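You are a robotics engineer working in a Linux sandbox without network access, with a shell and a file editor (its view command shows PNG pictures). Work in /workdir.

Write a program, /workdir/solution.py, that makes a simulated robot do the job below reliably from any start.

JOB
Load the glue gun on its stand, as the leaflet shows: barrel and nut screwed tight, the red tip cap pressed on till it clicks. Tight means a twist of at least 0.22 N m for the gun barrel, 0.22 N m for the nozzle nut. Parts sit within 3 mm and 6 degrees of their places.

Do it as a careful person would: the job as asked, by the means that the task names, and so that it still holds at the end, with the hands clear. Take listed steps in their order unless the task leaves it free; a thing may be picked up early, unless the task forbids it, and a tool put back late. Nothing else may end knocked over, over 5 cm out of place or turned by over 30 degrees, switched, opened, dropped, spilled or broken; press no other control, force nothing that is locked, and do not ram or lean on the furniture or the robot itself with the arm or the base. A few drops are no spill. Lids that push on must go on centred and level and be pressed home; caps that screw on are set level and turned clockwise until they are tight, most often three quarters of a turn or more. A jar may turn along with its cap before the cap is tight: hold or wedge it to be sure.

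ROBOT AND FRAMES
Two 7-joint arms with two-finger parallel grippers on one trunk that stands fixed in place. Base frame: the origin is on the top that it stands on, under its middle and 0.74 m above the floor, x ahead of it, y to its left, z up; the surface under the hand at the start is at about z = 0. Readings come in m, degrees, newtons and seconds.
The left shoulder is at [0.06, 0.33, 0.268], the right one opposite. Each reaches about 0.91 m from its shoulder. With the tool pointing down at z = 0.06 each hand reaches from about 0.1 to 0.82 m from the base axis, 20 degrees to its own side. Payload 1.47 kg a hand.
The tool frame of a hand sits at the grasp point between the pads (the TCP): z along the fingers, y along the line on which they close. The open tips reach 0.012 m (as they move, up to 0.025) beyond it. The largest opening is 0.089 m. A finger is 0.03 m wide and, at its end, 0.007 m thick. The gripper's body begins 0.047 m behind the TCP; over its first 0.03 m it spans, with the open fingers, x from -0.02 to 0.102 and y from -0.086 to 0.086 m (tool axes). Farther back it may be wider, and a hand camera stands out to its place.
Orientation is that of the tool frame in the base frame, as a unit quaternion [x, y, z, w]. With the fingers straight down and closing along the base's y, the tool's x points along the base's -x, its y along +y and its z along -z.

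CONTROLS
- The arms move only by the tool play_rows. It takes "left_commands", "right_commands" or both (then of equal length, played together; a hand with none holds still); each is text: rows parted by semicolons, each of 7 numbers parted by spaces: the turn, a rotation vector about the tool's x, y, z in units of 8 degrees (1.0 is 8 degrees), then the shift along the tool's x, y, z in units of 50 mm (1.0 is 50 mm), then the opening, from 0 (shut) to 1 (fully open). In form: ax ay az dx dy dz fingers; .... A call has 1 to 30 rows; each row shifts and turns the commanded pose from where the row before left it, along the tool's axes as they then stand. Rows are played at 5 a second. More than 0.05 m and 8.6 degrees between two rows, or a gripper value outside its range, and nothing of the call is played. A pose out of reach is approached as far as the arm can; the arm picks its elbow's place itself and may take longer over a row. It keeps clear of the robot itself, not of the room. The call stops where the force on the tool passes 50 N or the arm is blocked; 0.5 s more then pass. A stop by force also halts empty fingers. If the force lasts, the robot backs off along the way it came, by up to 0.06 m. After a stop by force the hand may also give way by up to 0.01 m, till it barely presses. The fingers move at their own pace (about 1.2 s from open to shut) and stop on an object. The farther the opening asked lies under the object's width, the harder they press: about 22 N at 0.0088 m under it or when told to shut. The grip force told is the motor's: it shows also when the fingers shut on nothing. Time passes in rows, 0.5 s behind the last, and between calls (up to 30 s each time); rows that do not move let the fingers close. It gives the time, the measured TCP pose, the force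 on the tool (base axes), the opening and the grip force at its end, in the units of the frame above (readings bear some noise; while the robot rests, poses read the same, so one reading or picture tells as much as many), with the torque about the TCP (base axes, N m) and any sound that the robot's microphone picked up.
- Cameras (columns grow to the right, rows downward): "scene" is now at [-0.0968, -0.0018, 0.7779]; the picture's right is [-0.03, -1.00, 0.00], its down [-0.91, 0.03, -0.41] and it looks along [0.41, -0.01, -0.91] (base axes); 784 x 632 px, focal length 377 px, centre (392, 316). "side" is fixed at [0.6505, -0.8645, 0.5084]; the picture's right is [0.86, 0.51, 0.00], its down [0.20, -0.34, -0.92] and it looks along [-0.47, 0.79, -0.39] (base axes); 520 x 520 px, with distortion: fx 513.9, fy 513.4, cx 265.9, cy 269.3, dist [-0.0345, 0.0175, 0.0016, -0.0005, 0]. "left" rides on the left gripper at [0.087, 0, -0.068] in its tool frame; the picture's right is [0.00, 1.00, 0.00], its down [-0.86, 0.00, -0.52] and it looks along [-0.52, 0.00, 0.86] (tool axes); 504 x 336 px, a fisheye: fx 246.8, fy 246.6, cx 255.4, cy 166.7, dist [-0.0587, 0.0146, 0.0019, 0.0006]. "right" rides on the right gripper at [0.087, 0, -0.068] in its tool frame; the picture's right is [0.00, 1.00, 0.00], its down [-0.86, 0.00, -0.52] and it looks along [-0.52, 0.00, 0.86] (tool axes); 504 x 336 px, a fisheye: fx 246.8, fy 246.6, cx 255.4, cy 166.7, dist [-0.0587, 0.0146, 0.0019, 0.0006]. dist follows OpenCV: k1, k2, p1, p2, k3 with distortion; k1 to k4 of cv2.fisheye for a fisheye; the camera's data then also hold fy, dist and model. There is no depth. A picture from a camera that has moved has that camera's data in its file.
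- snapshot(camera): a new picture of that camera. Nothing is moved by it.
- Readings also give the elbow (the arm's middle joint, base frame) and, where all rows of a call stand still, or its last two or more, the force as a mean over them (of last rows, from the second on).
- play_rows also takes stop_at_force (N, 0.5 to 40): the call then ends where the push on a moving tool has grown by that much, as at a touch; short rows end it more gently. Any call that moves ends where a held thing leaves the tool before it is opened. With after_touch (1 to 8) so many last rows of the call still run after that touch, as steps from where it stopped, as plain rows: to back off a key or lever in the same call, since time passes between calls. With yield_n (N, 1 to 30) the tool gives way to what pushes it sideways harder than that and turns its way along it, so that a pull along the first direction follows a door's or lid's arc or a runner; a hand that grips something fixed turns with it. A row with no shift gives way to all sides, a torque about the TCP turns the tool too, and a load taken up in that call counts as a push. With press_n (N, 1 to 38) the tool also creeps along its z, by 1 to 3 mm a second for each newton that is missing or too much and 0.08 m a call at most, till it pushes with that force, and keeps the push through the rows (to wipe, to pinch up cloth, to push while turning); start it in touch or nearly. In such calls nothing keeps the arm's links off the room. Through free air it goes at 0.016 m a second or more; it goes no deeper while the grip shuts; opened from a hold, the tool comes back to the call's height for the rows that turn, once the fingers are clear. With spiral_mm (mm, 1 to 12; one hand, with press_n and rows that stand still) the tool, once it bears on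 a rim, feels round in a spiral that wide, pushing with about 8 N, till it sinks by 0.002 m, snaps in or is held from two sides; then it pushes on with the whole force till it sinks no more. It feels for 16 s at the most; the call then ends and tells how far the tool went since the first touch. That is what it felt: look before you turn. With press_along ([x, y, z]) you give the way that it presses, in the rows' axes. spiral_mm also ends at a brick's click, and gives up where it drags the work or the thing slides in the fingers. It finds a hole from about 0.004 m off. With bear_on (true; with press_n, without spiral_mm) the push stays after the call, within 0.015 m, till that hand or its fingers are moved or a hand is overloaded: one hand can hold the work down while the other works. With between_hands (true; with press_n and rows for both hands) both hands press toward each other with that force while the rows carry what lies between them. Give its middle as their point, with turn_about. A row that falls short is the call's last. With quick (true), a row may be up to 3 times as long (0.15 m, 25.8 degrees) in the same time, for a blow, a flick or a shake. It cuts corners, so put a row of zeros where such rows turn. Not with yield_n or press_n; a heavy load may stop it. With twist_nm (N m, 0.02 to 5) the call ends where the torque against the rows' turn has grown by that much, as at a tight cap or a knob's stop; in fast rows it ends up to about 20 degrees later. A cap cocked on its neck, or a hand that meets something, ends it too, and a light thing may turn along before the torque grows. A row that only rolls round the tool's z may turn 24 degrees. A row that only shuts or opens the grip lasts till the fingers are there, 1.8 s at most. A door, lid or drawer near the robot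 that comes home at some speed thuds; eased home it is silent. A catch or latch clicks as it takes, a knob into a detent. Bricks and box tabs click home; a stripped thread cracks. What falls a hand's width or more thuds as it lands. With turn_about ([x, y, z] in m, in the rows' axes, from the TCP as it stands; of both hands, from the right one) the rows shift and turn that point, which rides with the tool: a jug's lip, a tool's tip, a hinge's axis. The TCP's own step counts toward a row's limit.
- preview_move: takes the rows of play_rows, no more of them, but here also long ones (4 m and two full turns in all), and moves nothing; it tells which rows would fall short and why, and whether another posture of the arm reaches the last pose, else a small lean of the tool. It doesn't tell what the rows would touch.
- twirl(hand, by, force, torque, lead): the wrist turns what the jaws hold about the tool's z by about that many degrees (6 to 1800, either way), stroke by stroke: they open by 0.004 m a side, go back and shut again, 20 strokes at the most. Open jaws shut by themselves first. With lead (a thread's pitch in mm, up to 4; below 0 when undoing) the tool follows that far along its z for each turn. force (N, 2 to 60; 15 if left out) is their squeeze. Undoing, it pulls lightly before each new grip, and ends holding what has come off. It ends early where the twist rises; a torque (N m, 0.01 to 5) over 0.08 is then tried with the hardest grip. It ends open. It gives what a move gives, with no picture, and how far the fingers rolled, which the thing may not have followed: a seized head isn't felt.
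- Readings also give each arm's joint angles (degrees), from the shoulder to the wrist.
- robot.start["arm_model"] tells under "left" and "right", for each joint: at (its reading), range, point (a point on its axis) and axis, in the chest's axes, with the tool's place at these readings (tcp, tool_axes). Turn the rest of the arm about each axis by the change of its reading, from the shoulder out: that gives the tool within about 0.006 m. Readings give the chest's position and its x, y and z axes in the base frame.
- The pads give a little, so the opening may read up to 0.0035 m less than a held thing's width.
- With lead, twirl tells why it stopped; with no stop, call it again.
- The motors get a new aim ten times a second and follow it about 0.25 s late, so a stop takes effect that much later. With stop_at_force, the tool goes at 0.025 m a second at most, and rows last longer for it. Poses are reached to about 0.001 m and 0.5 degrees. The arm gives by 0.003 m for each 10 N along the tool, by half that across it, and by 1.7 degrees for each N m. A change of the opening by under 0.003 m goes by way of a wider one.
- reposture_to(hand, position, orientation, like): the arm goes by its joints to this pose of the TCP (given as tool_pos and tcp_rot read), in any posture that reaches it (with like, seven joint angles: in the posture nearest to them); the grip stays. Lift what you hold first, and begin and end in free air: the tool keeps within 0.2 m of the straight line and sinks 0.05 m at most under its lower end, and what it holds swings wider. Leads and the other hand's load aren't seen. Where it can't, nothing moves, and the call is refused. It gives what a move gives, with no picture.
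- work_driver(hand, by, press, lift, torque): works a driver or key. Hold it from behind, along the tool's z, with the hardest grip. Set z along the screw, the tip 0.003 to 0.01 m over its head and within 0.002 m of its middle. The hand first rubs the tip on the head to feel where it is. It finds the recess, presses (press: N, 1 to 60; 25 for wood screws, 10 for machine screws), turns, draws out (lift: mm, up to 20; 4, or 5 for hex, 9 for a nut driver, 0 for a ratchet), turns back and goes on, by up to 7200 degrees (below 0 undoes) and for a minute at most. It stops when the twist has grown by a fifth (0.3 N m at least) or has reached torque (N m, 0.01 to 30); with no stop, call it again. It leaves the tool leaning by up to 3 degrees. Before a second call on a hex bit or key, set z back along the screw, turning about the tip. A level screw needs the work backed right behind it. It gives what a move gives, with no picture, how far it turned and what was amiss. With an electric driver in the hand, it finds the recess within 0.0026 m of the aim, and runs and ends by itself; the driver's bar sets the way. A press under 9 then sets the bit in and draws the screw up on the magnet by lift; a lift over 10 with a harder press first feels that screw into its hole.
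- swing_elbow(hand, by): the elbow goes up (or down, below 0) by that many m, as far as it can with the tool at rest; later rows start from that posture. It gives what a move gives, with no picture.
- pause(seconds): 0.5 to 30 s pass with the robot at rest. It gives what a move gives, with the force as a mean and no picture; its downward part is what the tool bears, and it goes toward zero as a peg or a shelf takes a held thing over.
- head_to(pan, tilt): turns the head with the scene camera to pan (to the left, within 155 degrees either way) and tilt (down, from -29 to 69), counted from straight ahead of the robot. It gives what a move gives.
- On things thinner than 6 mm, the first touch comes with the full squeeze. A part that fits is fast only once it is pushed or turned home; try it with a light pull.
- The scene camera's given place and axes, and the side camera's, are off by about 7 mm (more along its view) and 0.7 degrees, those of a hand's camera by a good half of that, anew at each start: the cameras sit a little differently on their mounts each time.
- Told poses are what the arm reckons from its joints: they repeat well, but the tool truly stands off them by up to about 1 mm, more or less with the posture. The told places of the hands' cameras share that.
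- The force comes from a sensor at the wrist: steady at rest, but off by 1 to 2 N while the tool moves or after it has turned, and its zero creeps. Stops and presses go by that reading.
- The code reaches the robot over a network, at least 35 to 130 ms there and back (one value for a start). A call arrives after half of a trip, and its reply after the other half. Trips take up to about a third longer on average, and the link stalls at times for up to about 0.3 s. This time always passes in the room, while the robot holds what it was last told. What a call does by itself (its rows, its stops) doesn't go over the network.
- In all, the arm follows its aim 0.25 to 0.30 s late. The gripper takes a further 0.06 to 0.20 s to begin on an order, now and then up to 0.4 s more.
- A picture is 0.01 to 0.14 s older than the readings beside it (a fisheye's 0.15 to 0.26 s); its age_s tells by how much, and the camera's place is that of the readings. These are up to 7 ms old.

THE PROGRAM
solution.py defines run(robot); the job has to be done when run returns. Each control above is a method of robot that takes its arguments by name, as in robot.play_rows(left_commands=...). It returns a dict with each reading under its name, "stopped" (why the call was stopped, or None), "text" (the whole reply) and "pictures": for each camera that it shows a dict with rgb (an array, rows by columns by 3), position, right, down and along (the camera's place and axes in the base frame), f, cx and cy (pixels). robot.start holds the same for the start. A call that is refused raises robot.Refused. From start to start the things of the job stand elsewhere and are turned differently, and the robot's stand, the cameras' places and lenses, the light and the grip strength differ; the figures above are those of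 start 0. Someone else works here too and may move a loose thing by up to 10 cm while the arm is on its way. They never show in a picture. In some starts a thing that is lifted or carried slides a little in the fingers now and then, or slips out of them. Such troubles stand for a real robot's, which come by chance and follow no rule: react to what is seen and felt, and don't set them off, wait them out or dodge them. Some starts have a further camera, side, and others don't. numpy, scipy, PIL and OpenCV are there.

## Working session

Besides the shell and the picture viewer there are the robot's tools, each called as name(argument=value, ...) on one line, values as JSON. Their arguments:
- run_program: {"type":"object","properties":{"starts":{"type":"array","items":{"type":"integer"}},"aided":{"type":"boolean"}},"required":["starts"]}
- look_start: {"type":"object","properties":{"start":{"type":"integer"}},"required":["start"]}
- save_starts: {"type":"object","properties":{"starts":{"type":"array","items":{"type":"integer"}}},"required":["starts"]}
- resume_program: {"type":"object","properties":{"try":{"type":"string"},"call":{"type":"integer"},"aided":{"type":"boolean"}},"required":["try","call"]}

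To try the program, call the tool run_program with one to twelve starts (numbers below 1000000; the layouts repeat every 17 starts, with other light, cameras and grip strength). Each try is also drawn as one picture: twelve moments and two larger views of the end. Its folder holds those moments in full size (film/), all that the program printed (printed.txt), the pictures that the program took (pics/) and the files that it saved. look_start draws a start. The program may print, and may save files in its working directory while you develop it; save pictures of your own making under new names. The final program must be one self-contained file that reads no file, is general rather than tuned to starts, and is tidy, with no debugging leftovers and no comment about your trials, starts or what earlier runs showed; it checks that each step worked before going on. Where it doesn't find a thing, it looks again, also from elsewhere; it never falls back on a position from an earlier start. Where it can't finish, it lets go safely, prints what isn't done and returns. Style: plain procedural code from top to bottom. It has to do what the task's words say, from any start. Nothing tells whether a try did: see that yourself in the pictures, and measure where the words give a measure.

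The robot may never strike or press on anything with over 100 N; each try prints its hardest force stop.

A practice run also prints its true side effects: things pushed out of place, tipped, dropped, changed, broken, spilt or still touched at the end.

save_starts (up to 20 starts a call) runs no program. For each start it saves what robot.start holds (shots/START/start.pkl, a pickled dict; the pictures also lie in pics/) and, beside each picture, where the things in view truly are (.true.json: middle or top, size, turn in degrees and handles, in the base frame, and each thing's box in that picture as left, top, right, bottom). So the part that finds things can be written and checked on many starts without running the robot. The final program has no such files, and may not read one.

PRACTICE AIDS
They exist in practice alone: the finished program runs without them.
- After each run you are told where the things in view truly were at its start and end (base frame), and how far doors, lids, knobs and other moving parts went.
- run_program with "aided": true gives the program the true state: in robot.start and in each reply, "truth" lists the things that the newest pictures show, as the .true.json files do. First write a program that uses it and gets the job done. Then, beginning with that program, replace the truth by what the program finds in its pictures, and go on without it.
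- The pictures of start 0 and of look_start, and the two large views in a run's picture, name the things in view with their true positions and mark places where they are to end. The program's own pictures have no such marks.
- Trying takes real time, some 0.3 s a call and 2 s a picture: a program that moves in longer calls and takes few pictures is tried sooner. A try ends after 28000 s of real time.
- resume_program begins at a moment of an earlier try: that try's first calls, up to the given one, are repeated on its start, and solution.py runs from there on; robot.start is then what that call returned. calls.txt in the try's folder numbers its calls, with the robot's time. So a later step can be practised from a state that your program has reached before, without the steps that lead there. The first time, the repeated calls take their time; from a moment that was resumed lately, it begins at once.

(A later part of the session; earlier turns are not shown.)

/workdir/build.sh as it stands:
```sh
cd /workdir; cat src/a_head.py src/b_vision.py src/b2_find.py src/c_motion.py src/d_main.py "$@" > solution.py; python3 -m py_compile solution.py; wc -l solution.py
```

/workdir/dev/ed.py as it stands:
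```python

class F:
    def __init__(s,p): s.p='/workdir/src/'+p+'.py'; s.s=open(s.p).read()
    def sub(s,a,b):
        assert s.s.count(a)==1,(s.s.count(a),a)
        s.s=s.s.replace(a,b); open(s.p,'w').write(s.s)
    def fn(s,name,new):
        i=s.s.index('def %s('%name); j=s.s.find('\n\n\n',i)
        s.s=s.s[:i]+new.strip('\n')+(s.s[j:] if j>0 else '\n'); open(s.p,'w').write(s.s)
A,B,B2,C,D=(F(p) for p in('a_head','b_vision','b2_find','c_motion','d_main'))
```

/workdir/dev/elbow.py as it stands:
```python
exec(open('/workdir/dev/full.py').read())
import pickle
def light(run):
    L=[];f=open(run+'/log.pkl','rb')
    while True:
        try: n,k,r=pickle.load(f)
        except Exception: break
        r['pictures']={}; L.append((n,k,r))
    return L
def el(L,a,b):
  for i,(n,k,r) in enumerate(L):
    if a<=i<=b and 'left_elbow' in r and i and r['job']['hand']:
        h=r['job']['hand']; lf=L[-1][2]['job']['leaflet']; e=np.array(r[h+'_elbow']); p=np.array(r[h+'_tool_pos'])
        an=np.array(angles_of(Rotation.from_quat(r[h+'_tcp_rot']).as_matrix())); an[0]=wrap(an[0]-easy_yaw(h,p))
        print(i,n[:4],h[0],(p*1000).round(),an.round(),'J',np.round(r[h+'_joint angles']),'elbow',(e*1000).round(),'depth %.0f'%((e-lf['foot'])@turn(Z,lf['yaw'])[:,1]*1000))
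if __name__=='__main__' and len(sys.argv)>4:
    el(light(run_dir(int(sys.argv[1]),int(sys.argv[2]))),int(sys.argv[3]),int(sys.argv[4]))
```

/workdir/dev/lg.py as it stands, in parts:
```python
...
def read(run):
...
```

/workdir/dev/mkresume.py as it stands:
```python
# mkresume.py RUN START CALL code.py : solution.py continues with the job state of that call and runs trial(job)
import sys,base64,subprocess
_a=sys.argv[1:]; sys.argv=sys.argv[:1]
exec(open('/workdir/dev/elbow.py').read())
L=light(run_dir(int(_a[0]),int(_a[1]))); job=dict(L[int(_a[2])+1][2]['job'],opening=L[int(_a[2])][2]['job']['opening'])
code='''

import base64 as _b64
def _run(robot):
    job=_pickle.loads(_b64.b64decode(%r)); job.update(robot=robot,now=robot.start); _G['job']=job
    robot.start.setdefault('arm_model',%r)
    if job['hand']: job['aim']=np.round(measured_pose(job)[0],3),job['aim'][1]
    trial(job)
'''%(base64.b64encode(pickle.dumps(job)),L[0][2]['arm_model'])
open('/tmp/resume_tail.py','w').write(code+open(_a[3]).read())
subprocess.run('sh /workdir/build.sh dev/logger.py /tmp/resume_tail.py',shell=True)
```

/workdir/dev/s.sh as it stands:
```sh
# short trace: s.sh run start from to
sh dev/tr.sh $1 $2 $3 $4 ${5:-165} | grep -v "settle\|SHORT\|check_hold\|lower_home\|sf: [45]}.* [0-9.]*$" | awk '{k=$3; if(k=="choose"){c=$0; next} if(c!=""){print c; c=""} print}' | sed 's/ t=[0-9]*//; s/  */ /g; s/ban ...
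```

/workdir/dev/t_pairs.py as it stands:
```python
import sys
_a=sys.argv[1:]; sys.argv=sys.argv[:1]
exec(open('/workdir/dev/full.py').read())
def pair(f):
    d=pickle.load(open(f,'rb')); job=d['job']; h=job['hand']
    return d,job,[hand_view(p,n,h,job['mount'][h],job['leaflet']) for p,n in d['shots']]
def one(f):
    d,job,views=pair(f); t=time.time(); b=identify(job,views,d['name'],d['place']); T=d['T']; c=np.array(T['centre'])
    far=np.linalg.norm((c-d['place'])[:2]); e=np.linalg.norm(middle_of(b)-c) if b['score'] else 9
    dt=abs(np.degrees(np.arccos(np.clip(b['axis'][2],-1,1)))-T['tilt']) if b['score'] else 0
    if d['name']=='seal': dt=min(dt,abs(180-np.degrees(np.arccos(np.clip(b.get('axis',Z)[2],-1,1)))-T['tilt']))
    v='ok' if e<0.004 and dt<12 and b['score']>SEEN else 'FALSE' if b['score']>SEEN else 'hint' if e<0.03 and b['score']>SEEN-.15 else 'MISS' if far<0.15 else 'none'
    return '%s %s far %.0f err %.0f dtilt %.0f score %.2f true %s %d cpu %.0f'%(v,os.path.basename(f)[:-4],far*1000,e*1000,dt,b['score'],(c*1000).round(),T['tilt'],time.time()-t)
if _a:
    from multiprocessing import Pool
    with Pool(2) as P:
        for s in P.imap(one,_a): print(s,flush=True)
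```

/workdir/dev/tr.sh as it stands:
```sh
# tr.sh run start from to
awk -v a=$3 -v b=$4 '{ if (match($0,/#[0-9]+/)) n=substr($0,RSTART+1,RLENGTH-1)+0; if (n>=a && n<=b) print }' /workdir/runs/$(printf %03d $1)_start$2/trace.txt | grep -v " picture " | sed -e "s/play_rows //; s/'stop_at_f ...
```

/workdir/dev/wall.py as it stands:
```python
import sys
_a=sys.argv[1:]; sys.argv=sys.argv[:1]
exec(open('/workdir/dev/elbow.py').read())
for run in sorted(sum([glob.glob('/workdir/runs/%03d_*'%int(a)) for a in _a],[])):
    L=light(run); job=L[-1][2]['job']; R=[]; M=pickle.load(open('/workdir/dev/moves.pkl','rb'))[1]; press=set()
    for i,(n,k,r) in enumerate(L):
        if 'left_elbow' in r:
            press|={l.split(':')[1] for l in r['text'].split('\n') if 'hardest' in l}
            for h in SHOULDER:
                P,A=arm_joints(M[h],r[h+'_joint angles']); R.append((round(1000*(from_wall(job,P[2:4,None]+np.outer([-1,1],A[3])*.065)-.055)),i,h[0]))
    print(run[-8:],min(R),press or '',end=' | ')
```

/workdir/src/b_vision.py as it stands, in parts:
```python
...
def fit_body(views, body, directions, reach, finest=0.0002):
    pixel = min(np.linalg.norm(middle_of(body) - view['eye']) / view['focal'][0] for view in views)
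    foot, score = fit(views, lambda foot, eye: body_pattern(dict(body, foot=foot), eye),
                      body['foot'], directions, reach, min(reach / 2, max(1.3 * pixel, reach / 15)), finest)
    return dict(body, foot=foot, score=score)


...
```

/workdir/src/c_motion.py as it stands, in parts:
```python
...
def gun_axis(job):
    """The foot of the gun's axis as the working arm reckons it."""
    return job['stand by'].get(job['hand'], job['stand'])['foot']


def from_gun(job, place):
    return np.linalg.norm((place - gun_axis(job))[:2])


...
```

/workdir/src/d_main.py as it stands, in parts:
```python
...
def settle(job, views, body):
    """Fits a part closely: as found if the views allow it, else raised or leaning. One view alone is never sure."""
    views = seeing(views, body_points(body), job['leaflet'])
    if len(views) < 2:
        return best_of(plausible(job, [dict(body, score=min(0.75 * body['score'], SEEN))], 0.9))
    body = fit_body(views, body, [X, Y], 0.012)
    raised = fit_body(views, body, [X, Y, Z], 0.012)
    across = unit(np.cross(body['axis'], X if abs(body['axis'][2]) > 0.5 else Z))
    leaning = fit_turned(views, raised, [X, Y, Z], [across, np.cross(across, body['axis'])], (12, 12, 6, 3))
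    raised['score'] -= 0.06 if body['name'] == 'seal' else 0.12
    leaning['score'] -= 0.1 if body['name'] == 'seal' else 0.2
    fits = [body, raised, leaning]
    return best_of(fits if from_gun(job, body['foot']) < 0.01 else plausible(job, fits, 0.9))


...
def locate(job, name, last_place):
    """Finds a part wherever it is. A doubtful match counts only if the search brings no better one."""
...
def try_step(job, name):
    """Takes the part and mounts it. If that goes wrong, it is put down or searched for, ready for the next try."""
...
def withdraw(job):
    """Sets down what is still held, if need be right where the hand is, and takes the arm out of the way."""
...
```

```bash
cd /workdir; python3 dev/events.py 30 | cut -c1-900; python3 dev/wall.py 30; echo; grep -n "DROPPED" runs/030_start188/trace.txt; grep "settle  {cartridge\|inspect  cartridge" runs/030_start188/trace.txt | head -8 | cut -c1-200; sh dev/s.sh 30 183 470 540 | grep -v "picture\|locate" | cut -c1-170 | tail -5; grep SHORT -c runs/030_start183/trace.txt; tail -30 runs/030_start183/trace.txt | cut -c1-200 | awk 'NR%6==0'
```

```text
030_start183 disc: i T thud@63 DROP i T spiral | cartridge: T DROP i T | barrel: T thud@156 DROP i i T put i T put i T | seal: T DROP i T spiral | nozzle: T DROP i i T put i T UNFINISHED T thud@416 DROP i i T BLOCK@531 OOR@533 OOR@534 OOR@535
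030_start188 disc: T DROP i i T SLIP@89 put i T put i T put i T h=-0.001778 UNFINISHED T DROP i i i i i i i i i i i i i i i i i i i i i i i
030_start189 disc: T thud@52 DROP i i T SLIP@92 i T spiral | cartridge: T put i T DROP i T | barrel: T thud@206 DROP i T put i T | seal: T thud@290 DROP i T put i T | nozzle: T thud@376 DROP i i T put i T put i T | nut: T thud@489 DROP i i T put i T | cap: T thud@587 DROP i T put i T 
030_start191 disc: i i T DROP i T put i T spiral | cartridge: T DROP i i T put i T | barrel: T thud@241 DROP i i T put i T | seal: T DROP i T spiral | nozzle: T DROP i T | nut: T thud@432 DROP i i T | cap: T thud@492 DROP i i T put i T put i T 
030_start192 disc: T DROP i T | cartridge: T DROP i i T | barrel: T DROP i i T | seal: T DROP i T spiral | nozzle: T DROP i T spiral | nut: T DROP i i T put i T | cap: T put i T DROP i T spiral spiral spiral 
030_start193 disc: i i i i i T DROP i i T put i T put i T put i T h=-0.0016 | cartridge: T DROP i T SLIP@296 i i T put i T SLIP@376 put i i T SLIP@430 put i T put i T spiral | barrel: T DROP i i T put i T | seal: T DROP i i T spiral | nozzle: T DROP i T put i T put i T SLIP@742 i T | nut: T put i T DROP i i T put i T | cap: T thud@918 DROP i i T put i T put i T put i T 
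030_start195 disc: i miss@59 i i T DROP i i T put i T SLIP@160 put i T spiral h=-0.0016 | cartridge: T DROP i i T h=-0.001562 | barrel: T DROP i T | seal: T thud@318 DROP i i T | nozzle: T thud@381 DROP i i T put i T put i T spiral | nut: T DROP i T put i T | cap: T thud@593 DROP i i T put i T 
start183 (360, 219, 'r')  | start188 (88, 380, 'l')  | start189 (121, 21, 'l')  | start191 (34, 44, 'l')  | start192 (303, 358, 'r')  | start193 (311, 875, 'r')  | start195 (118, 5, 'r')  | 
33:DROPPED disc 12 [([0.359, -0.202, 0.009], 180)]
140:DROPPED cartridge 17 [([0.274, -0.107, 0.111], 13)]
#204 t=398 settle  {cartridge [276.0 -109.6 58.6] score:0.5704} -> {score:0}  cpu 2
#204 t=398 settle  {cartridge [476.3 3.7 20.1] axis:[-766.0 642.8 0.0] score:0.2426} -> {score:0}  cpu 1
#204 t=398 settle  {cartridge [214.1 -50.6 20.1] axis:[-342.0 939.7 0.0] score:0.1947} -> {cartridge [215.3 -60.9 20.1] axis:[-342.0 939.7 0.0] score:0.1965}  cpu 1
#204 t=398 settle  {cartridge [219.9 -56.2 20.1] axis:[-500.0 866.0 0.0] score:0.1817} -> {cartridge [227.6 -63.7 20.1] axis:[-500.0 866.0 0.0] score:0.1886}  cpu 1
#204 t=398 settle  {cartridge [227.7 -126.8 0.0] score:0.1741} -> {cartridge [227.7 -126.8 0.0] score:0.1741}  cpu 2
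#204 t=398 inspect  cartridge [281.9 -114.4 255.8] -> {cartridge [215.3 -60.9 20.1] axis:[-342.0 939.7 0.0] score:0.1965}  cpu 54
#218 t=484 settle  {cartridge [343.0 -718.3 20.1] axis:[-866.0 500.0 0.0] score:0.2098} -> {cartridge [342.8 -718.2 20.1] axis:[-866.0 500.0 0.0] score:0.2097}  cpu 2
#218 t=484 settle  {cartridge [371.7 -709.0 20.1] axis:[-500.0 -866.0 0.0] score:0.2072} -> {cartridge [371.7 -709.0 20.1] axis:[-500.0 -866.0 0.0] score:0.2072}  cpu 1
 #531 {sf: 3} [118 253 29] F [0.1, -0.9, 0] w 0.0336 28 2 (left hand): the arm was blocked (hand on the robot's body); the commande 
 #533 {} [118 253 29] F [-0.2, 0.1, -0] w 0.0481 0 None OUT OF REACH
 #534 {} [118 253 29] F [-0.2, 0.3, 0] w 0.0481 0 None OUT OF REACH
 #535 {} [118 253 29] F [0.0, 0.4, 0] w 0.0481 0 None OUT OF REACH
0
    #510 left hand would fall short: row 1, 2, 3 (row 1: the arm would meet the robot's body; short by 0.355 m and 0.0 degrees; another posture of the arm reaches the last pose)
    #516 left hand would fall short: row 1, 2, 3 (row 1: the arm would meet the robot's body; short by 0.355 m and 0.0 degrees; another posture of the arm reaches the last pose)
    #522 left hand would fall short: row 1, 2, 3 (row 1: the arm would meet the robot's body; short by 0.355 m and 0.0 degrees; another posture of the arm reaches the last pose)
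    #528 left hand would fall short: row 1, 2, 3 (row 1: the arm would meet the robot's body; short by 0.355 m and 0.0 degrees; another posture of the arm reaches the last pose)
    #535 t=1194 play_rows {} [118.3 253.3 29.2] F [0.0, 0.4, 0.1] w 0.0481 0.0 None   OUT OF REACH
```

```bash
cd /workdir && sh dev/s.sh 30 183 416 492 | grep -v "picture\|locate" | cut -c1-200; grep -c "fall short" runs/030_start183/trace.txt; sh dev/tr.sh 30 183 440 491 170 | grep SHORT | awk 'NR%4==1'; python3 dev/elbow.py 30 183 470 540 | grep -v " snap \| prev " | sed 's/  */ /g; s/\. / /g; s/\.\]/]/g'; ls runs/030_start183/film
```

```text
 #416 {} [309 -163 271] F [0.2, 0.0, -0] w 0.0531 0 None HEARD thud, thud 
DROPPED nut 19 [([0.111, 0.269, 0.015], 0)]
 #423 swing_elbow {'hand': 'right', 'by': 0.1} [309 -164 273] F [-0.1, -0.2, 0] w 0.0888 0 None OUT OF REACH
#429 inspect nut [309 -164 360] -> {nut [406 -330 27] axis:[-500 866 0] score:0.2156} cpu 17
 #430 swing_elbow {'hand': 'right', 'by': 0.1} [309 -164 273] F [0.2, 0.0, 0] w 0.0888 0 None OUT OF REACH
#443 inspect nut [105 269 14] -> {nut [110 268 28] axis:[-0 -0 -1000] score:0.9138}
 #444 swing_elbow {'hand': 'left', 'by': 0.1} [190 153 160] F [1.9, -1.9, -1] w 0.0888 0 None OUT OF REACH
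#445 choose -> <left [117 252 30] roll 164 pitch -65 cost 44 room 7 w34 p16.8>
 #449 swing_elbow {'hand': 'left', 'by': 0.1} [200 160 200] F [1.0, -1.2, -0] w 0.0888 0 None OUT OF REACH
#450 choose -> <left [117 252 30] roll 164 pitch -65 cost 44 room 7 w34 p16.8>
#457 take nut -> True | held {nut [6 0 16] axis:[-904 -0 426] score:0.541}
 #458 swing_elbow {'hand': 'left', 'by': 0.1} [117 253 29] F [-1.2, -0.3, -0] w 0.0336 28 None OUT OF REACH
72
    #459 left SHORT: row 1, 2, 3 (row 1: the arm would meet the robot's body; short by 0.355 m and 0.0 degrees
    #463 left SHORT: row 1, 2, 3 (row 1: the arm would meet the robot's body; short by 0.356 m and 0.0 degrees
    #467 left SHORT: row 1, 2, 3, 4, 5, 6, 7, 8 (row 1: the arm would meet the robot's body; short by 0.354 m and 0.0 degrees
    #471 left SHORT: row 1, 2, 3 (row 1: the arm would meet the robot's body; short by 0.354 m and 0.0 degrees
    #475 left SHORT: row 1, 2, 3, 4, 5, 6, 7, 8, 9 (row 1: the arm would meet the robot's body; short by 0.354 m and 0.0 degrees
    #479 left SHORT: row 1, 2, 3 (row 1: the arm would meet the robot's body; short by 0.354 m and 0.0 degrees
    #483 left SHORT: row 1, 2, 3 (row 1: the arm would meet the robot's body; short by 0.355 m and 0.0 degrees
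    #487 left SHORT: row 1, 2, 3 (row 1: the arm would meet the robot's body; short by 0.354 m and 0.0 degrees
    #491 left SHORT: row 1, 2, 3, 4, 5, 6, 7, 8, 9, 12 (row 1: the arm would meet the robot's body; short by 0.354 m and 0.0 degrees
531 play l [118 253 29] [163 -65 -0] J [-86 -22 153 150 4 75 170] elbow [ 71 174 521] depth -458
532 play l [118 253 29] [163 -65 -0] J [-86 -22 153 150 4 75 170] elbow [ 71 174 521] depth -458
533 play l [118 253 29] [163 -65 -0] J [-86 -22 153 150 4 75 170] elbow [ 71 174 521] depth -458
534 play l [118 253 29] [163 -65 -0] J [-86 -22 153 150 4 75 170] elbow [ 71 174 521] depth -458
535 play l [118 253 29] [163 -65 -0] J [-86 -22 153 150 4 75 170] elbow [ 71 174 521] depth -458
536 repo l [240 330 550] [-90 0 -0] J [ 1 -36 -0 91 -0 125 -90] elbow [-71 333 535] depth -600
00_0s.png
01_38s.png
02_88s.png
03_143s.png
04_185s.png
05_269s.png
06_336s.png
07_536s.png
08_690s.png
09_950s.png
10_1113s.png
11_1200s.png
```

```bash
cd /workdir && python3 - <<'E'
exec(open('/workdir/dev/ed.py').read())
D.sub("""    body = fit_body(views, body, [X, Y], 0.012)
    raised = fit_body(views, body, [X, Y, Z], 0.012)
""","""    resting = fit_body(views, body, [X, Y], 0.012)
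    raised = fit_body(views, resting, [X, Y, Z], 0.012)
""")
D.sub("fits = [body, raised, leaning]","fits = [resting, raised, leaning]")
E
sed -n 136,146p runs/030_start188/trace.txt | cut -c1-120; grep -n "def settle" -A16 src/d_main.py
```

```text
    #187 t=373 play_rows {'stop_at_force': 5} [134.4 114.0 70.4] F [0.1, -0.2, 0.1] w 0.0535 0.1 None   
    #189 picture right
#189 t=375 take  cartridge -> True | held {cartridge [-0.5 -0.0 70.6] axis:[1.8 0.0 -1000.0] score:0.9593} cpu 11
#190 t=375 choose  -> <right [282.0 -114.0 123.0] roll -0 pitch 0 bank 0 cost 0.4 room 70 >  cpu 0
DROPPED cartridge 17 [([0.274, -0.107, 0.111], 13)]
    #197 picture right
    #198 t=390 swing_elbow {'hand': 'right', 'by': 0.1} [281.5 -114.5 201.7] F [0.4, 0.0, 0.2] w 0.0888 0.1 None   OUT O
    #201 picture right
    #204 picture right
#204 t=398 settle  {cartridge [276.0 -109.6 58.6] score:0.5704} -> {score:0}  cpu 2
#204 t=398 settle  {cartridge [476.3 3.7 20.1] axis:[-766.0 642.8 0.0] score:0.2426} -> {score:0}  cpu 1
84:def settle(job, views, body):
85-    """Fits a part closely: as found if the views allow it, else raised or leaning. One view alone is never sure."""
86-    views = seeing(views, body_points(body), job['leaflet'])
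87-    if len(views) < 2:
88-        return best_of(plausible(job, [dict(body, score=min(0.75 * body['score'], SEEN))], 0.9))
89-    resting = fit_body(views, body, [X, Y], 0.012)
90-    raised = fit_body(views, resting, [X, Y, Z], 0.012)
91-    across = unit(np.cross(body['axis'], X if abs(body['axis'][2]) > 0.5 else Z))
92-    leaning = fit_turned(views, raised, [X, Y, Z], [across, np.cross(across, body['axis'])], (12, 12, 6, 3))
93-    raised['score'] -= 0.06 if body['name'] == 'seal' else 0.12
94-    leaning['score'] -= 0.1 if body['name'] == 'seal' else 0.2
95-    fits = [resting, raised, leaning]
96-    return best_of(fits if from_gun(job, body['foot']) < 0.01 else plausible(job, fits, 0.9))
97-
98-
99-def search_gun(job, views, name):
100-    """The best match for a part anywhere on its way down the gun."""
```

```bash
cd /workdir && python3 - <<'E'
exec(open('/workdir/dev/ed.py').read())
D.sub("from_gun(job, body['foot']) < 0.01 else","from_gun(job, body['foot']) < 0.015 else")
E
cat > /tmp/trial.py <<'E'
def trial(job):
    job['held']=None
    locate(job,'cartridge',gun_axis(job))
    for i in range(4):
        if 'cartridge' not in job['fitted']: try_step(job,'cartridge')
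    print(job['fitted'])
    withdraw(job)
E
sed -n 190,197p runs/030_start188/calls.txt; python3 dev/mkresume.py 30 188 195 /tmp/trial.py
```

```text
190 375.1 s preview_move
191 379.9 s play_rows
192 381.9 s play_rows
193 383.7 s play_rows
194 384.8 s play_rows
195 385.0 s preview_move
196 389.1 s play_rows
197 389.1 s snapshot
1601 solution.py
```

resume_program(try="030_start188", call=195, aided=true)

```text
start 188: the program ran to its end; ended at 493 s after 37 calls; force stops 0; side effects: none; picture: runs/031_start188/film.png
truly, at the start (base frame, m): pusher disc middle [0.343, -0.232, 0.009], turned 28.0 degrees; short glue cartridge middle [0.133, 0.114, 0.051], turned 17.0 degrees; neck seal middle [0.46, -0.18, 0.027], turned -45.0 degrees; bead nozzle middle [0.326, -0.335, 0.034], turned 174.0 degrees; gun barrel middle [0.461, -0.084, 0.05], turned -145.0 degrees; nozzle nut middle [0.355, -0.036, 0.015], turned 24.0 degrees; tip cap middle [0.286, -0.4, 0.01], turned 151.0 degrees; leaflet middle [0.541, 0.062, 0.133], turned -47.0 degrees
truly, at the end (base frame, m): pusher disc middle [0.281, -0.115, 0.061], turned -148.0 degrees; short glue cartridge middle [0.28, -0.115, 0.103], turned 51.0 degrees; neck seal middle [0.46, -0.18, 0.027], turned -45.0 degrees; bead nozzle middle [0.326, -0.335, 0.034], turned 174.0 degrees; gun barrel middle [0.461, -0.084, 0.05], turned -145.0 degrees; nozzle nut middle [0.355, -0.036, 0.015], turned 24.0 degrees; tip cap middle [0.286, -0.4, 0.01], turned 151.0 degrees
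['disc', 'cartridge']
```

```bash
cd /workdir && grep -v "picture\|swing" runs/031_start188/trace.txt | cut -c1-150 | grep -v settle | head -12; ls dev/pairs | wc -l; awk '{print $1}' /tmp/pairs1.txt | sort | uniq -c; (OMP_NUM_THREADS=1 nohup python3 dev/t_pairs.py dev/pairs/*.pkl > /tmp/pairs9.txt 2>&1 &) ; sh build.sh dev/logger.py
```

```text
#10 t=398 inspect  cartridge [281.9 -114.7 0.0] -> {cartridge [289.3 -113.9 62.7] axis:[-257.7 153.7 953.9] score:0.7884}  cpu 54
#10 t=398 locate  cartridge [281.9 -114.7 0.0] -> None  cpu 54
#11 t=398 choose  -> <right [272.0 -103.0 130.0] roll -39 pitch -12 bank 11 cost 1.5 room 34 w39.5 p7>  cpu 0
#15 t=433 choose  -> <right [272.0 -104.0 130.0] roll -39 pitch -12 bank 11 cost 1.5 room 34 w39.5 p7>  cpu 0
    #17 t=440 play_rows {'stop_at_force': 5} [271.9 -103.9 205.1] F [0.0, 0.4, 0.1] w 0.054 0.1 None   
    #20 t=445 play_rows {'stop_at_force': 5} [274.7 -103.7 129.9] F [-0.1, -0.2, -0.2] w 0.054 0.0 None   
#22 t=446 take  cartridge -> True | held {cartridge [0.9 0.0 70.3] axis:[-23.2 -0.0 -999.7] score:0.6434} cpu 8
#23 t=446 choose  -> <right [281.0 -115.0 122.0] roll -0 pitch 0 bank 0 cost 0.4 room 69 >  cpu 0
#25 t=449 check_hold  -> True | held {cartridge [-0.6 0.0 69.3] axis:[-23.2 0.0 -999.7] score:0.7076} cpu 0
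    #26 t=451 play_rows {'stop_at_force': 3} [281.9 -114.0 143.4] F [-0.1, -0.1, -1.1] w 0.0401 27.7 None   
    #27 t=452 play_rows {'stop_at_force': 3} [282.3 -113.4 141.7] F [0.4, 0.2, 0.5] w 0.0401 27.9 stopped in row 5 (right hand): the force on the tool
    #28 t=470 play_rows {'press_n': 3, 'spiral_mm': 4} [284.3 -112.9 141.6] F [-0.5, 0.3, 2.6] w 0.0401 27.7 None   
184
      4 FALSE
      3 MISS
     11 hint
     80 none
     86 ok
1586 solution.py
```

run_program(starts=[194,196,197,198,199,200,201,202,203,204,211,212], aided=true)

```text
start 194: the program ran to its end; ended at 668 s after 247 calls; force stops 0; side effects: none; picture: runs/032_start194/film.png
truly, at the start (base frame, m): pusher disc middle [0.135, 0.22, 0.009], turned 15.0 degrees; short glue cartridge middle [0.324, -0.245, 0.051], turned 155.0 degrees; neck seal middle [0.46, -0.18, 0.027], turned -45.0 degrees; bead nozzle middle [0.399, -0.134, 0.034], turned 66.0 degrees; gun barrel middle [0.186, 0.044, 0.05], turned 137.0 degrees; nozzle nut middle [0.386, -0.213, 0.015], turned -131.0 degrees; tip cap middle [0.212, -0.029, 0.01], turned 45.0 degrees; leaflet middle [0.521, 0.071, 0.133], turned -41.0 degrees
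truly, at the end (base frame, m): pusher disc middle [0.282, -0.115, 0.061], turned -70.0 degrees; short glue cartridge middle [0.282, -0.115, 0.103], turned 178.0 degrees; neck seal middle [0.282, -0.115, 0.144], turned 22.0 degrees; bead nozzle middle [0.282, -0.115, 0.181], turned 52.0 degrees; gun barrel middle [0.281, -0.115, 0.091], turned 111.0 degrees; nozzle nut middle [0.281, -0.115, 0.147], turned 9.0 degrees; tip cap middle [0.282, -0.115, 0.213], turned -41.0 degrees
The glue gun is loaded.

start 196: the program ran to its end; ended at 735 s after 246 calls; force stops 0; side effects: none; picture: runs/032_start196/film.png
truly, at the start (base frame, m): pusher disc middle [0.419, -0.078, 0.009], turned -8.0 degrees; short glue cartridge middle [0.198, 0.029, 0.051], turned 78.0 degrees; neck seal middle [0.499, -0.219, 0.015], turned -66.0 degrees; bead nozzle middle [0.491, -0.283, 0.034], turned -80.0 degrees; gun barrel middle [0.327, -0.009, 0.05], turned 6.0 degrees; nozzle nut middle [0.41, -0.234, 0.015], turned -96.0 degrees; tip cap middle [0.217, -0.045, 0.01], turned 180.0 degrees; leaflet middle [0.502, 0.102, 0.133], turned -47.0 degrees
truly, at the end (base frame, m): pusher disc middle [0.282, -0.114, 0.061], turned 140.0 degrees; short glue cartridge middle [0.282, -0.115, 0.103], turned 13.0 degrees; neck seal middle [0.282, -0.114, 0.144], turned 146.0 degrees; bead nozzle middle [0.281, -0.114, 0.181], turned 138.0 degrees; gun barrel middle [0.281, -0.115, 0.091], turned -9.0 degrees; nozzle nut middle [0.281, -0.115, 0.147], turned 50.0 degrees; tip cap middle [0.281, -0.114, 0.213], turned 84.0 degrees
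The seal slipped out of the fingers.
The glue gun is loaded.

start 197: the program ran to its end; ended at 634 s after 225 calls; force stops 0; side effects: none; picture: runs/032_start197/film.png
truly, at the start (base frame, m): pusher disc middle [0.134, -0.03, 0.009], turned -20.0 degrees; short glue cartridge middle [0.219, 0.049, 0.051], turned -73.0 degrees; neck seal middle [0.46, -0.18, 0.027], turned -45.0 degrees; bead nozzle middle [0.24, -0.248, 0.034], turned -43.0 degrees; gun barrel middle [0.358, 0.01, 0.05], turned 91.0 degrees; nozzle nut middle [0.599, -0.29, 0.015], turned -115.0 degrees; tip cap middle [0.389, -0.139, 0.01], turned -16.0 degrees; leaflet middle [0.51, 0.092, 0.133], turned -42.0 degrees
truly, at the end (base frame, m): pusher disc middle [0.281, -0.114, 0.061], turned -87.0 degrees; short glue cartridge middle [0.282, -0.114, 0.103], turned -151.0 degrees; neck seal middle [0.282, -0.114, 0.144], turned -155.0 degrees; bead nozzle middle [0.282, -0.114, 0.181], turned 86.0 degrees; gun barrel middle [0.281, -0.115, 0.091], turned 36.0 degrees; nozzle nut middle [0.281, -0.115, 0.147], turned 93.0 degrees; tip cap middle [0.282, -0.114, 0.213], turned 58.0 degrees
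The glue gun is loaded.

start 198: the program ran to its end; ended at 932 s after 356 calls; force stops 0; side effects: none; picture: runs/032_start198/film.png
truly, at the start (base frame, m): pusher disc middle [0.408, -0.109, 0.009], turned -109.0 degrees; short glue cartridge middle [0.345, 0.044, 0.051], turned 19.0 degrees; neck seal middle [0.482, -0.211, 0.015], turned -48.0 degrees; bead nozzle middle [0.523, -0.117, 0.034], turned -135.0 degrees; gun barrel middle [0.218, 0.045, 0.05], turned -89.0 degrees; nozzle nut middle [0.119, -0.011, 0.015], turned -174.0 degrees; tip cap middle [0.353, -0.27, 0.01], turned -149.0 degrees; leaflet middle [0.5, 0.104, 0.133], turned -45.0 degrees
truly, at the end (base frame, m): pusher disc middle [0.282, -0.115, 0.061], turned -105.0 degrees; short glue cartridge middle [0.281, -0.115, 0.103], turned 72.0 degrees; neck seal middle [0.281, -0.115, 0.144], turned 44.0 degrees; bead nozzle middle [0.281, -0.115, 0.181], turned -86.0 degrees; gun barrel middle [0.281, -0.115, 0.091], turned -115.0 degrees; nozzle nut middle [0.281, -0.115, 0.147], turned -31.0 degrees; tip cap middle [0.281, -0.115, 0.213], turned -85.0 degrees
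The seal slipped out of the fingers.
The seal slipped out of the fingers.
The glue gun is loaded.

start 199: the program ran to its end; ended at 663 s after 232 calls; force stops 0; side effects: none; picture: runs/032_start199/film.png
truly, at the start (base frame, m): pusher disc middle [0.606, 0.271, 0.009], turned -53.0 degrees; short glue cartridge middle [0.366, 0.269, 0.051], turned -133.0 degrees; neck seal middle [0.245, -0.035, 0.027], turned -135.0 degrees; bead nozzle middle [0.33, -0.039, 0.034], turned -38.0 degrees; gun barrel middle [0.481, 0.216, 0.05], turned -101.0 degrees; nozzle nut middle [0.232, 0.03, 0.015], turned -64.0 degrees; tip cap middle [0.175, 0.237, 0.01], turned -6.0 degrees; leaflet middle [0.562, -0.014, 0.133], turned -133.0 degrees
truly, at the end (base frame, m): pusher disc middle [0.309, 0.143, 0.061], turned -81.0 degrees; short glue cartridge middle [0.309, 0.143, 0.103], turned 170.0 degrees; neck seal middle [0.31, 0.142, 0.144], turned 110.0 degrees; bead nozzle middle [0.31, 0.142, 0.181], turned 159.0 degrees; gun barrel middle [0.31, 0.143, 0.091], turned 4.0 degrees; nozzle nut middle [0.31, 0.143, 0.147], turned 97.0 degrees; tip cap middle [0.31, 0.142, 0.213], turned 31.0 degrees
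The glue gun is loaded.

start 200: the program ran to its end; ended at 614 s after 208 calls; force stops 0; side effects: none; picture: runs/032_start200/film.png
truly, at the start (base frame, m): pusher disc middle [0.391, 0.085, 0.009], turned 49.0 degrees; short glue cartridge middle [0.379, -0.073, 0.051], turned -90.0 degrees; neck seal middle [0.398, -0.352, 0.027], turned -90.0 degrees; bead nozzle middle [0.317, -0.45, 0.034], turned 173.0 degrees; gun barrel middle [0.456, -0.096, 0.05], turned 137.0 degrees; nozzle nut middle [0.267, -0.083, 0.015], turned 60.0 degrees; tip cap middle [0.309, -0.305, 0.01], turned 125.0 degrees; leaflet middle [0.622, -0.158, 0.133], turned -90.0 degrees
truly, at the end (base frame, m): pusher disc middle [0.318, -0.18, 0.061], turned 29.0 degrees; short glue cartridge middle [0.318, -0.18, 0.103], turned -72.0 degrees; neck seal middle [0.318, -0.18, 0.144], turned 123.0 degrees; bead nozzle middle [0.318, -0.18, 0.181], turned -101.0 degrees; gun barrel middle [0.318, -0.18, 0.091], turned -83.0 degrees; nozzle nut middle [0.318, -0.18, 0.147], turned 119.0 degrees; tip cap middle [0.318, -0.18, 0.213], turned 156.0 degrees
The glue gun is loaded.

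start 201: the program ran to its end; ended at 1123 s after 398 calls; force stops 0; side effects: none; picture: runs/032_start201/film.png
truly, at the start (base frame, m): pusher disc middle [0.156, 0.197, 0.009], turned -159.0 degrees; short glue cartridge middle [0.189, -0.229, 0.051], turned 45.0 degrees; neck seal middle [0.471, -0.196, 0.015], turned -52.0 degrees; bead nozzle middle [0.156, -0.066, 0.008], turned 56.0 degrees; gun barrel middle [0.21, 0.029, 0.05], turned -44.0 degrees; nozzle nut middle [0.402, -0.075, 0.015], turned -90.0 degrees; tip cap middle [0.47, -0.286, 0.01], turned -109.0 degrees; leaflet middle [0.506, 0.086, 0.133], turned -46.0 degrees
truly, at the end (base frame, m): pusher disc middle [0.282, -0.115, 0.061], turned 77.0 degrees; short glue cartridge middle [0.282, -0.115, 0.103], turned -80.0 degrees; neck seal middle [0.281, -0.116, 0.144], turned 54.0 degrees; bead nozzle middle [0.281, -0.115, 0.181], turned 14.0 degrees; gun barrel middle [0.281, -0.115, 0.091], turned 61.0 degrees; nozzle nut middle [0.281, -0.115, 0.147], turned 80.0 degrees; tip cap middle [0.281, -0.115, 0.213], turned 3.0 degrees
The disc slipped out of the fingers.
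The glue gun is loaded.

start 202: the program ran to its end; ended at 1360 s after 663 calls; force stops 0; side effects: none; picture: runs/032_start202/film.png
truly, at the start (base frame, m): pusher disc middle [0.417, -0.05, 0.009], turned 93.0 degrees; short glue cartridge middle [0.315, 0.042, 0.051], turned 53.0 degrees; neck seal middle [0.495, -0.217, 0.019], turned -24.0 degrees; bead nozzle middle [0.416, -0.25, 0.034], turned 9.0 degrees; gun barrel middle [0.148, 0.038, 0.05], turned 30.0 degrees; nozzle nut middle [0.16, -0.174, 0.015], turned -75.0 degrees; tip cap middle [0.529, -0.348, 0.01], turned -134.0 degrees; leaflet middle [0.5, 0.104, 0.133], turned -45.0 degrees
truly, at the end (base frame, m): pusher disc middle [0.281, -0.115, 0.061], turned 147.0 degrees; short glue cartridge middle [0.281, -0.115, 0.103], turned -6.0 degrees; neck seal middle [0.281, -0.115, 0.144], turned -169.0 degrees; bead nozzle middle [0.281, -0.115, 0.181], turned 10.0 degrees; gun barrel middle [0.281, -0.115, 0.091], turned 34.0 degrees; nozzle nut middle [0.281, -0.115, 0.147], turned 48.0 degrees; tip cap middle [0.401, -0.305, 0.007], turned -132.0 degrees
The seal slipped out of the fingers.
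The cap slipped out of the fingers.
The cap slipped out of the fingers.
The cap slipped out of the fingers.
Stopped: the cap won't go on. Not done: cap.

start 203: the program ran to its end; ended at 848 s after 315 calls; force stops 0; side effects: none; picture: runs/032_start203/film.png
truly, at the start (base frame, m): pusher disc middle [0.372, -0.259, 0.009], turned 138.0 degrees; short glue cartridge middle [0.258, -0.042, 0.051], turned 64.0 degrees; neck seal middle [0.298, -0.352, 0.027], turned -90.0 degrees; bead nozzle middle [0.304, -0.307, 0.034], turned -49.0 degrees; gun barrel middle [0.065, -0.163, 0.05], turned 12.0 degrees; nozzle nut middle [0.238, -0.444, 0.015], turned -124.0 degrees; tip cap middle [0.422, -0.431, 0.01], turned 20.0 degrees; leaflet middle [0.527, -0.18, 0.133], turned -90.0 degrees
truly, at the end (base frame, m): pusher disc middle [0.218, -0.18, 0.061], turned 121.0 degrees; short glue cartridge middle [0.218, -0.18, 0.103], turned 22.0 degrees; neck seal middle [0.218, -0.18, 0.144], turned -24.0 degrees; bead nozzle middle [0.218, -0.18, 0.181], turned -54.0 degrees; gun barrel middle [0.218, -0.18, 0.091], turned 170.0 degrees; nozzle nut middle [0.218, -0.18, 0.147], turned 70.0 degrees; tip cap middle [0.218, -0.18, 0.213], turned 152.0 degrees
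The cartridge is no longer in its place.
The glue gun is loaded.

start 204: the program ran to its end; ended at 1029 s after 412 calls; force stops 0; side effects: none; picture: runs/032_start204/film.png
truly, at the start (base frame, m): pusher disc middle [0.275, -0.24, 0.009], turned 161.0 degrees; short glue cartridge middle [0.201, 0.069, 0.051], turned 149.0 degrees; neck seal middle [0.472, -0.192, 0.021], turned -57.0 degrees; bead nozzle middle [0.431, -0.132, 0.034], turned 26.0 degrees; gun barrel middle [0.127, -0.159, 0.05], turned 91.0 degrees; nozzle nut middle [0.369, -0.034, 0.015], turned 4.0 degrees; tip cap middle [0.353, -0.279, 0.01], turned -79.0 degrees; leaflet middle [0.543, 0.029, 0.133], turned -51.0 degrees
truly, at the end (base frame, m): pusher disc middle [0.281, -0.115, 0.061], turned 156.0 degrees; short glue cartridge middle [0.281, -0.114, 0.103], turned 132.0 degrees; neck seal middle [0.282, -0.114, 0.144], turned 8.0 degrees; bead nozzle middle [0.282, -0.114, 0.181], turned -83.0 degrees; gun barrel middle [0.281, -0.115, 0.091], turned 34.0 degrees; nozzle nut middle [0.281, -0.115, 0.147], turned 108.0 degrees; tip cap middle [0.282, -0.114, 0.213], turned 90.0 degrees
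The nozzle slipped out of the fingers.
The cap slipped out of the fingers.
The cap slipped out of the fingers.
The glue gun is loaded.

start 211: the program ran to its end; ended at 755 s after 273 calls; force stops 0; side effects: none; picture: runs/032_start211/film.png
truly, at the start (base frame, m): pusher disc middle [0.135, 0.22, 0.009], turned 15.0 degrees; short glue cartridge middle [0.324, -0.245, 0.051], turned 155.0 degrees; neck seal middle [0.46, -0.18, 0.027], turned -45.0 degrees; bead nozzle middle [0.399, -0.134, 0.034], turned 66.0 degrees; gun barrel middle [0.186, 0.044, 0.05], turned 137.0 degrees; nozzle nut middle [0.386, -0.213, 0.015], turned -131.0 degrees; tip cap middle [0.212, -0.029, 0.01], turned 45.0 degrees; leaflet middle [0.521, 0.071, 0.133], turned -41.0 degrees
truly, at the end (base frame, m): pusher disc middle [0.281, -0.115, 0.061], turned 30.0 degrees; short glue cartridge middle [0.282, -0.115, 0.103], turned -179.0 degrees; neck seal middle [0.281, -0.115, 0.144], turned 101.0 degrees; bead nozzle middle [0.282, -0.115, 0.181], turned 104.0 degrees; gun barrel middle [0.281, -0.115, 0.091], turned 112.0 degrees; nozzle nut middle [0.281, -0.115, 0.147], turned 13.0 degrees; tip cap middle [0.282, -0.115, 0.213], turned -41.0 degrees
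The glue gun is loaded.

start 212: the program ran to its end; ended at 753 s after 252 calls; force stops 0; side effects: none; picture: runs/032_start212/film.png
truly, at the start (base frame, m): pusher disc middle [0.378, 0.266, 0.009], turned 149.0 degrees; short glue cartridge middle [0.521, 0.369, 0.051], turned 13.0 degrees; neck seal middle [0.212, -0.056, 0.015], turned -128.0 degrees; bead nozzle middle [0.301, 0.256, 0.034], turned 31.0 degrees; gun barrel middle [0.509, 0.193, 0.05], turned -22.0 degrees; nozzle nut middle [0.374, 0.054, 0.015], turned -5.0 degrees; tip cap middle [0.392, 0.216, 0.01], turned -121.0 degrees; leaflet middle [0.603, 0.022, 0.133], turned -132.0 degrees
truly, at the end (base frame, m): pusher disc middle [0.31, 0.143, 0.061], turned 65.0 degrees; short glue cartridge middle [0.31, 0.143, 0.103], turned -60.0 degrees; neck seal middle [0.309, 0.143, 0.144], turned 147.0 degrees; bead nozzle middle [0.309, 0.143, 0.181], turned 45.0 degrees; gun barrel middle [0.31, 0.143, 0.091], turned -68.0 degrees; nozzle nut middle [0.31, 0.143, 0.147], turned 149.0 degrees; tip cap middle [0.309, 0.143, 0.213], turned -110.0 degrees
The glue gun is loaded.
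```

```bash
cd /workdir && ls && wc -l src/*.py && python3 dev/events.py 32; awk '{print $1}' /tmp/pairs9.txt | sort | uniq -c
```

```text
__pycache__
an0.py
an1.py
build.sh
dev
pics
runs
shots
solution.py
src
src_old1
src_old2
src_old3
start0
  155 src/a_head.py
   55 src/b2_find.py
  415 src/b_vision.py
  368 src/c_motion.py
  543 src/d_main.py
 1536 total
032_start194 disc: i T put i OOR@86 T | cap: T spiral 
032_start196 cartridge: T spiral spiral spiral spiral h=-0.001528 | seal: T SLIP@131 i i T spiral 
032_start197 disc: T spiral | seal: T spiral | nozzle: T put i T 
032_start198 disc: i i T spiral | seal: T SLIP@144 i i T SLIP@183 i i T put i T spiral | nut: T put i T 
032_start199 disc: i T | nozzle: T spiral | cap: T put i T 
032_start200 disc: i T h=-0.001776 | seal: T h=-0.001511 
032_start201 disc: i i T put i T SLIP@109 i T spiral | cartridge: T put i T | barrel: T spiral spiral spiral spiral | seal: T spiral | nozzle: T put i T put i T | cap: miss@355 i i T 
032_start202 cartridge: T h=0.001841 | seal: T SLIP@122 put i i T spiral | nozzle: T spiral | nut: T put i T UNFINISHED T SLIP@258 i i T put i T put i T SLIP@357 put i i T put i T put i T put i T put i T put i T put i T put i T SLIP@647 put i
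032_start203 disc: T h=-0.001871 | cartridge: T h=-0.001519 | cartridge: T put i T check_gun!@121 put i i T | seal: T spiral | nozzle: T spiral | nut: T put i T 
032_start204 disc: i T spiral | barrel: T put i T | seal: T put i T spiral | nozzle: T SLIP@214 i T spiral | cap: T SLIP@283 i i T put i T SLIP@345 put i T put i T spiral 
032_start211 disc: BLOCK@2 i T put i OOR@83 miss@93 i i T | seal: T spiral | cap: T spiral 
032_start212 disc: i i T spiral | cartridge: T spiral | seal: T spiral | cap: miss@209 i i T spiral 
      3 FALSE
      3 MISS
      9 hint
     80 none
     89 ok
```

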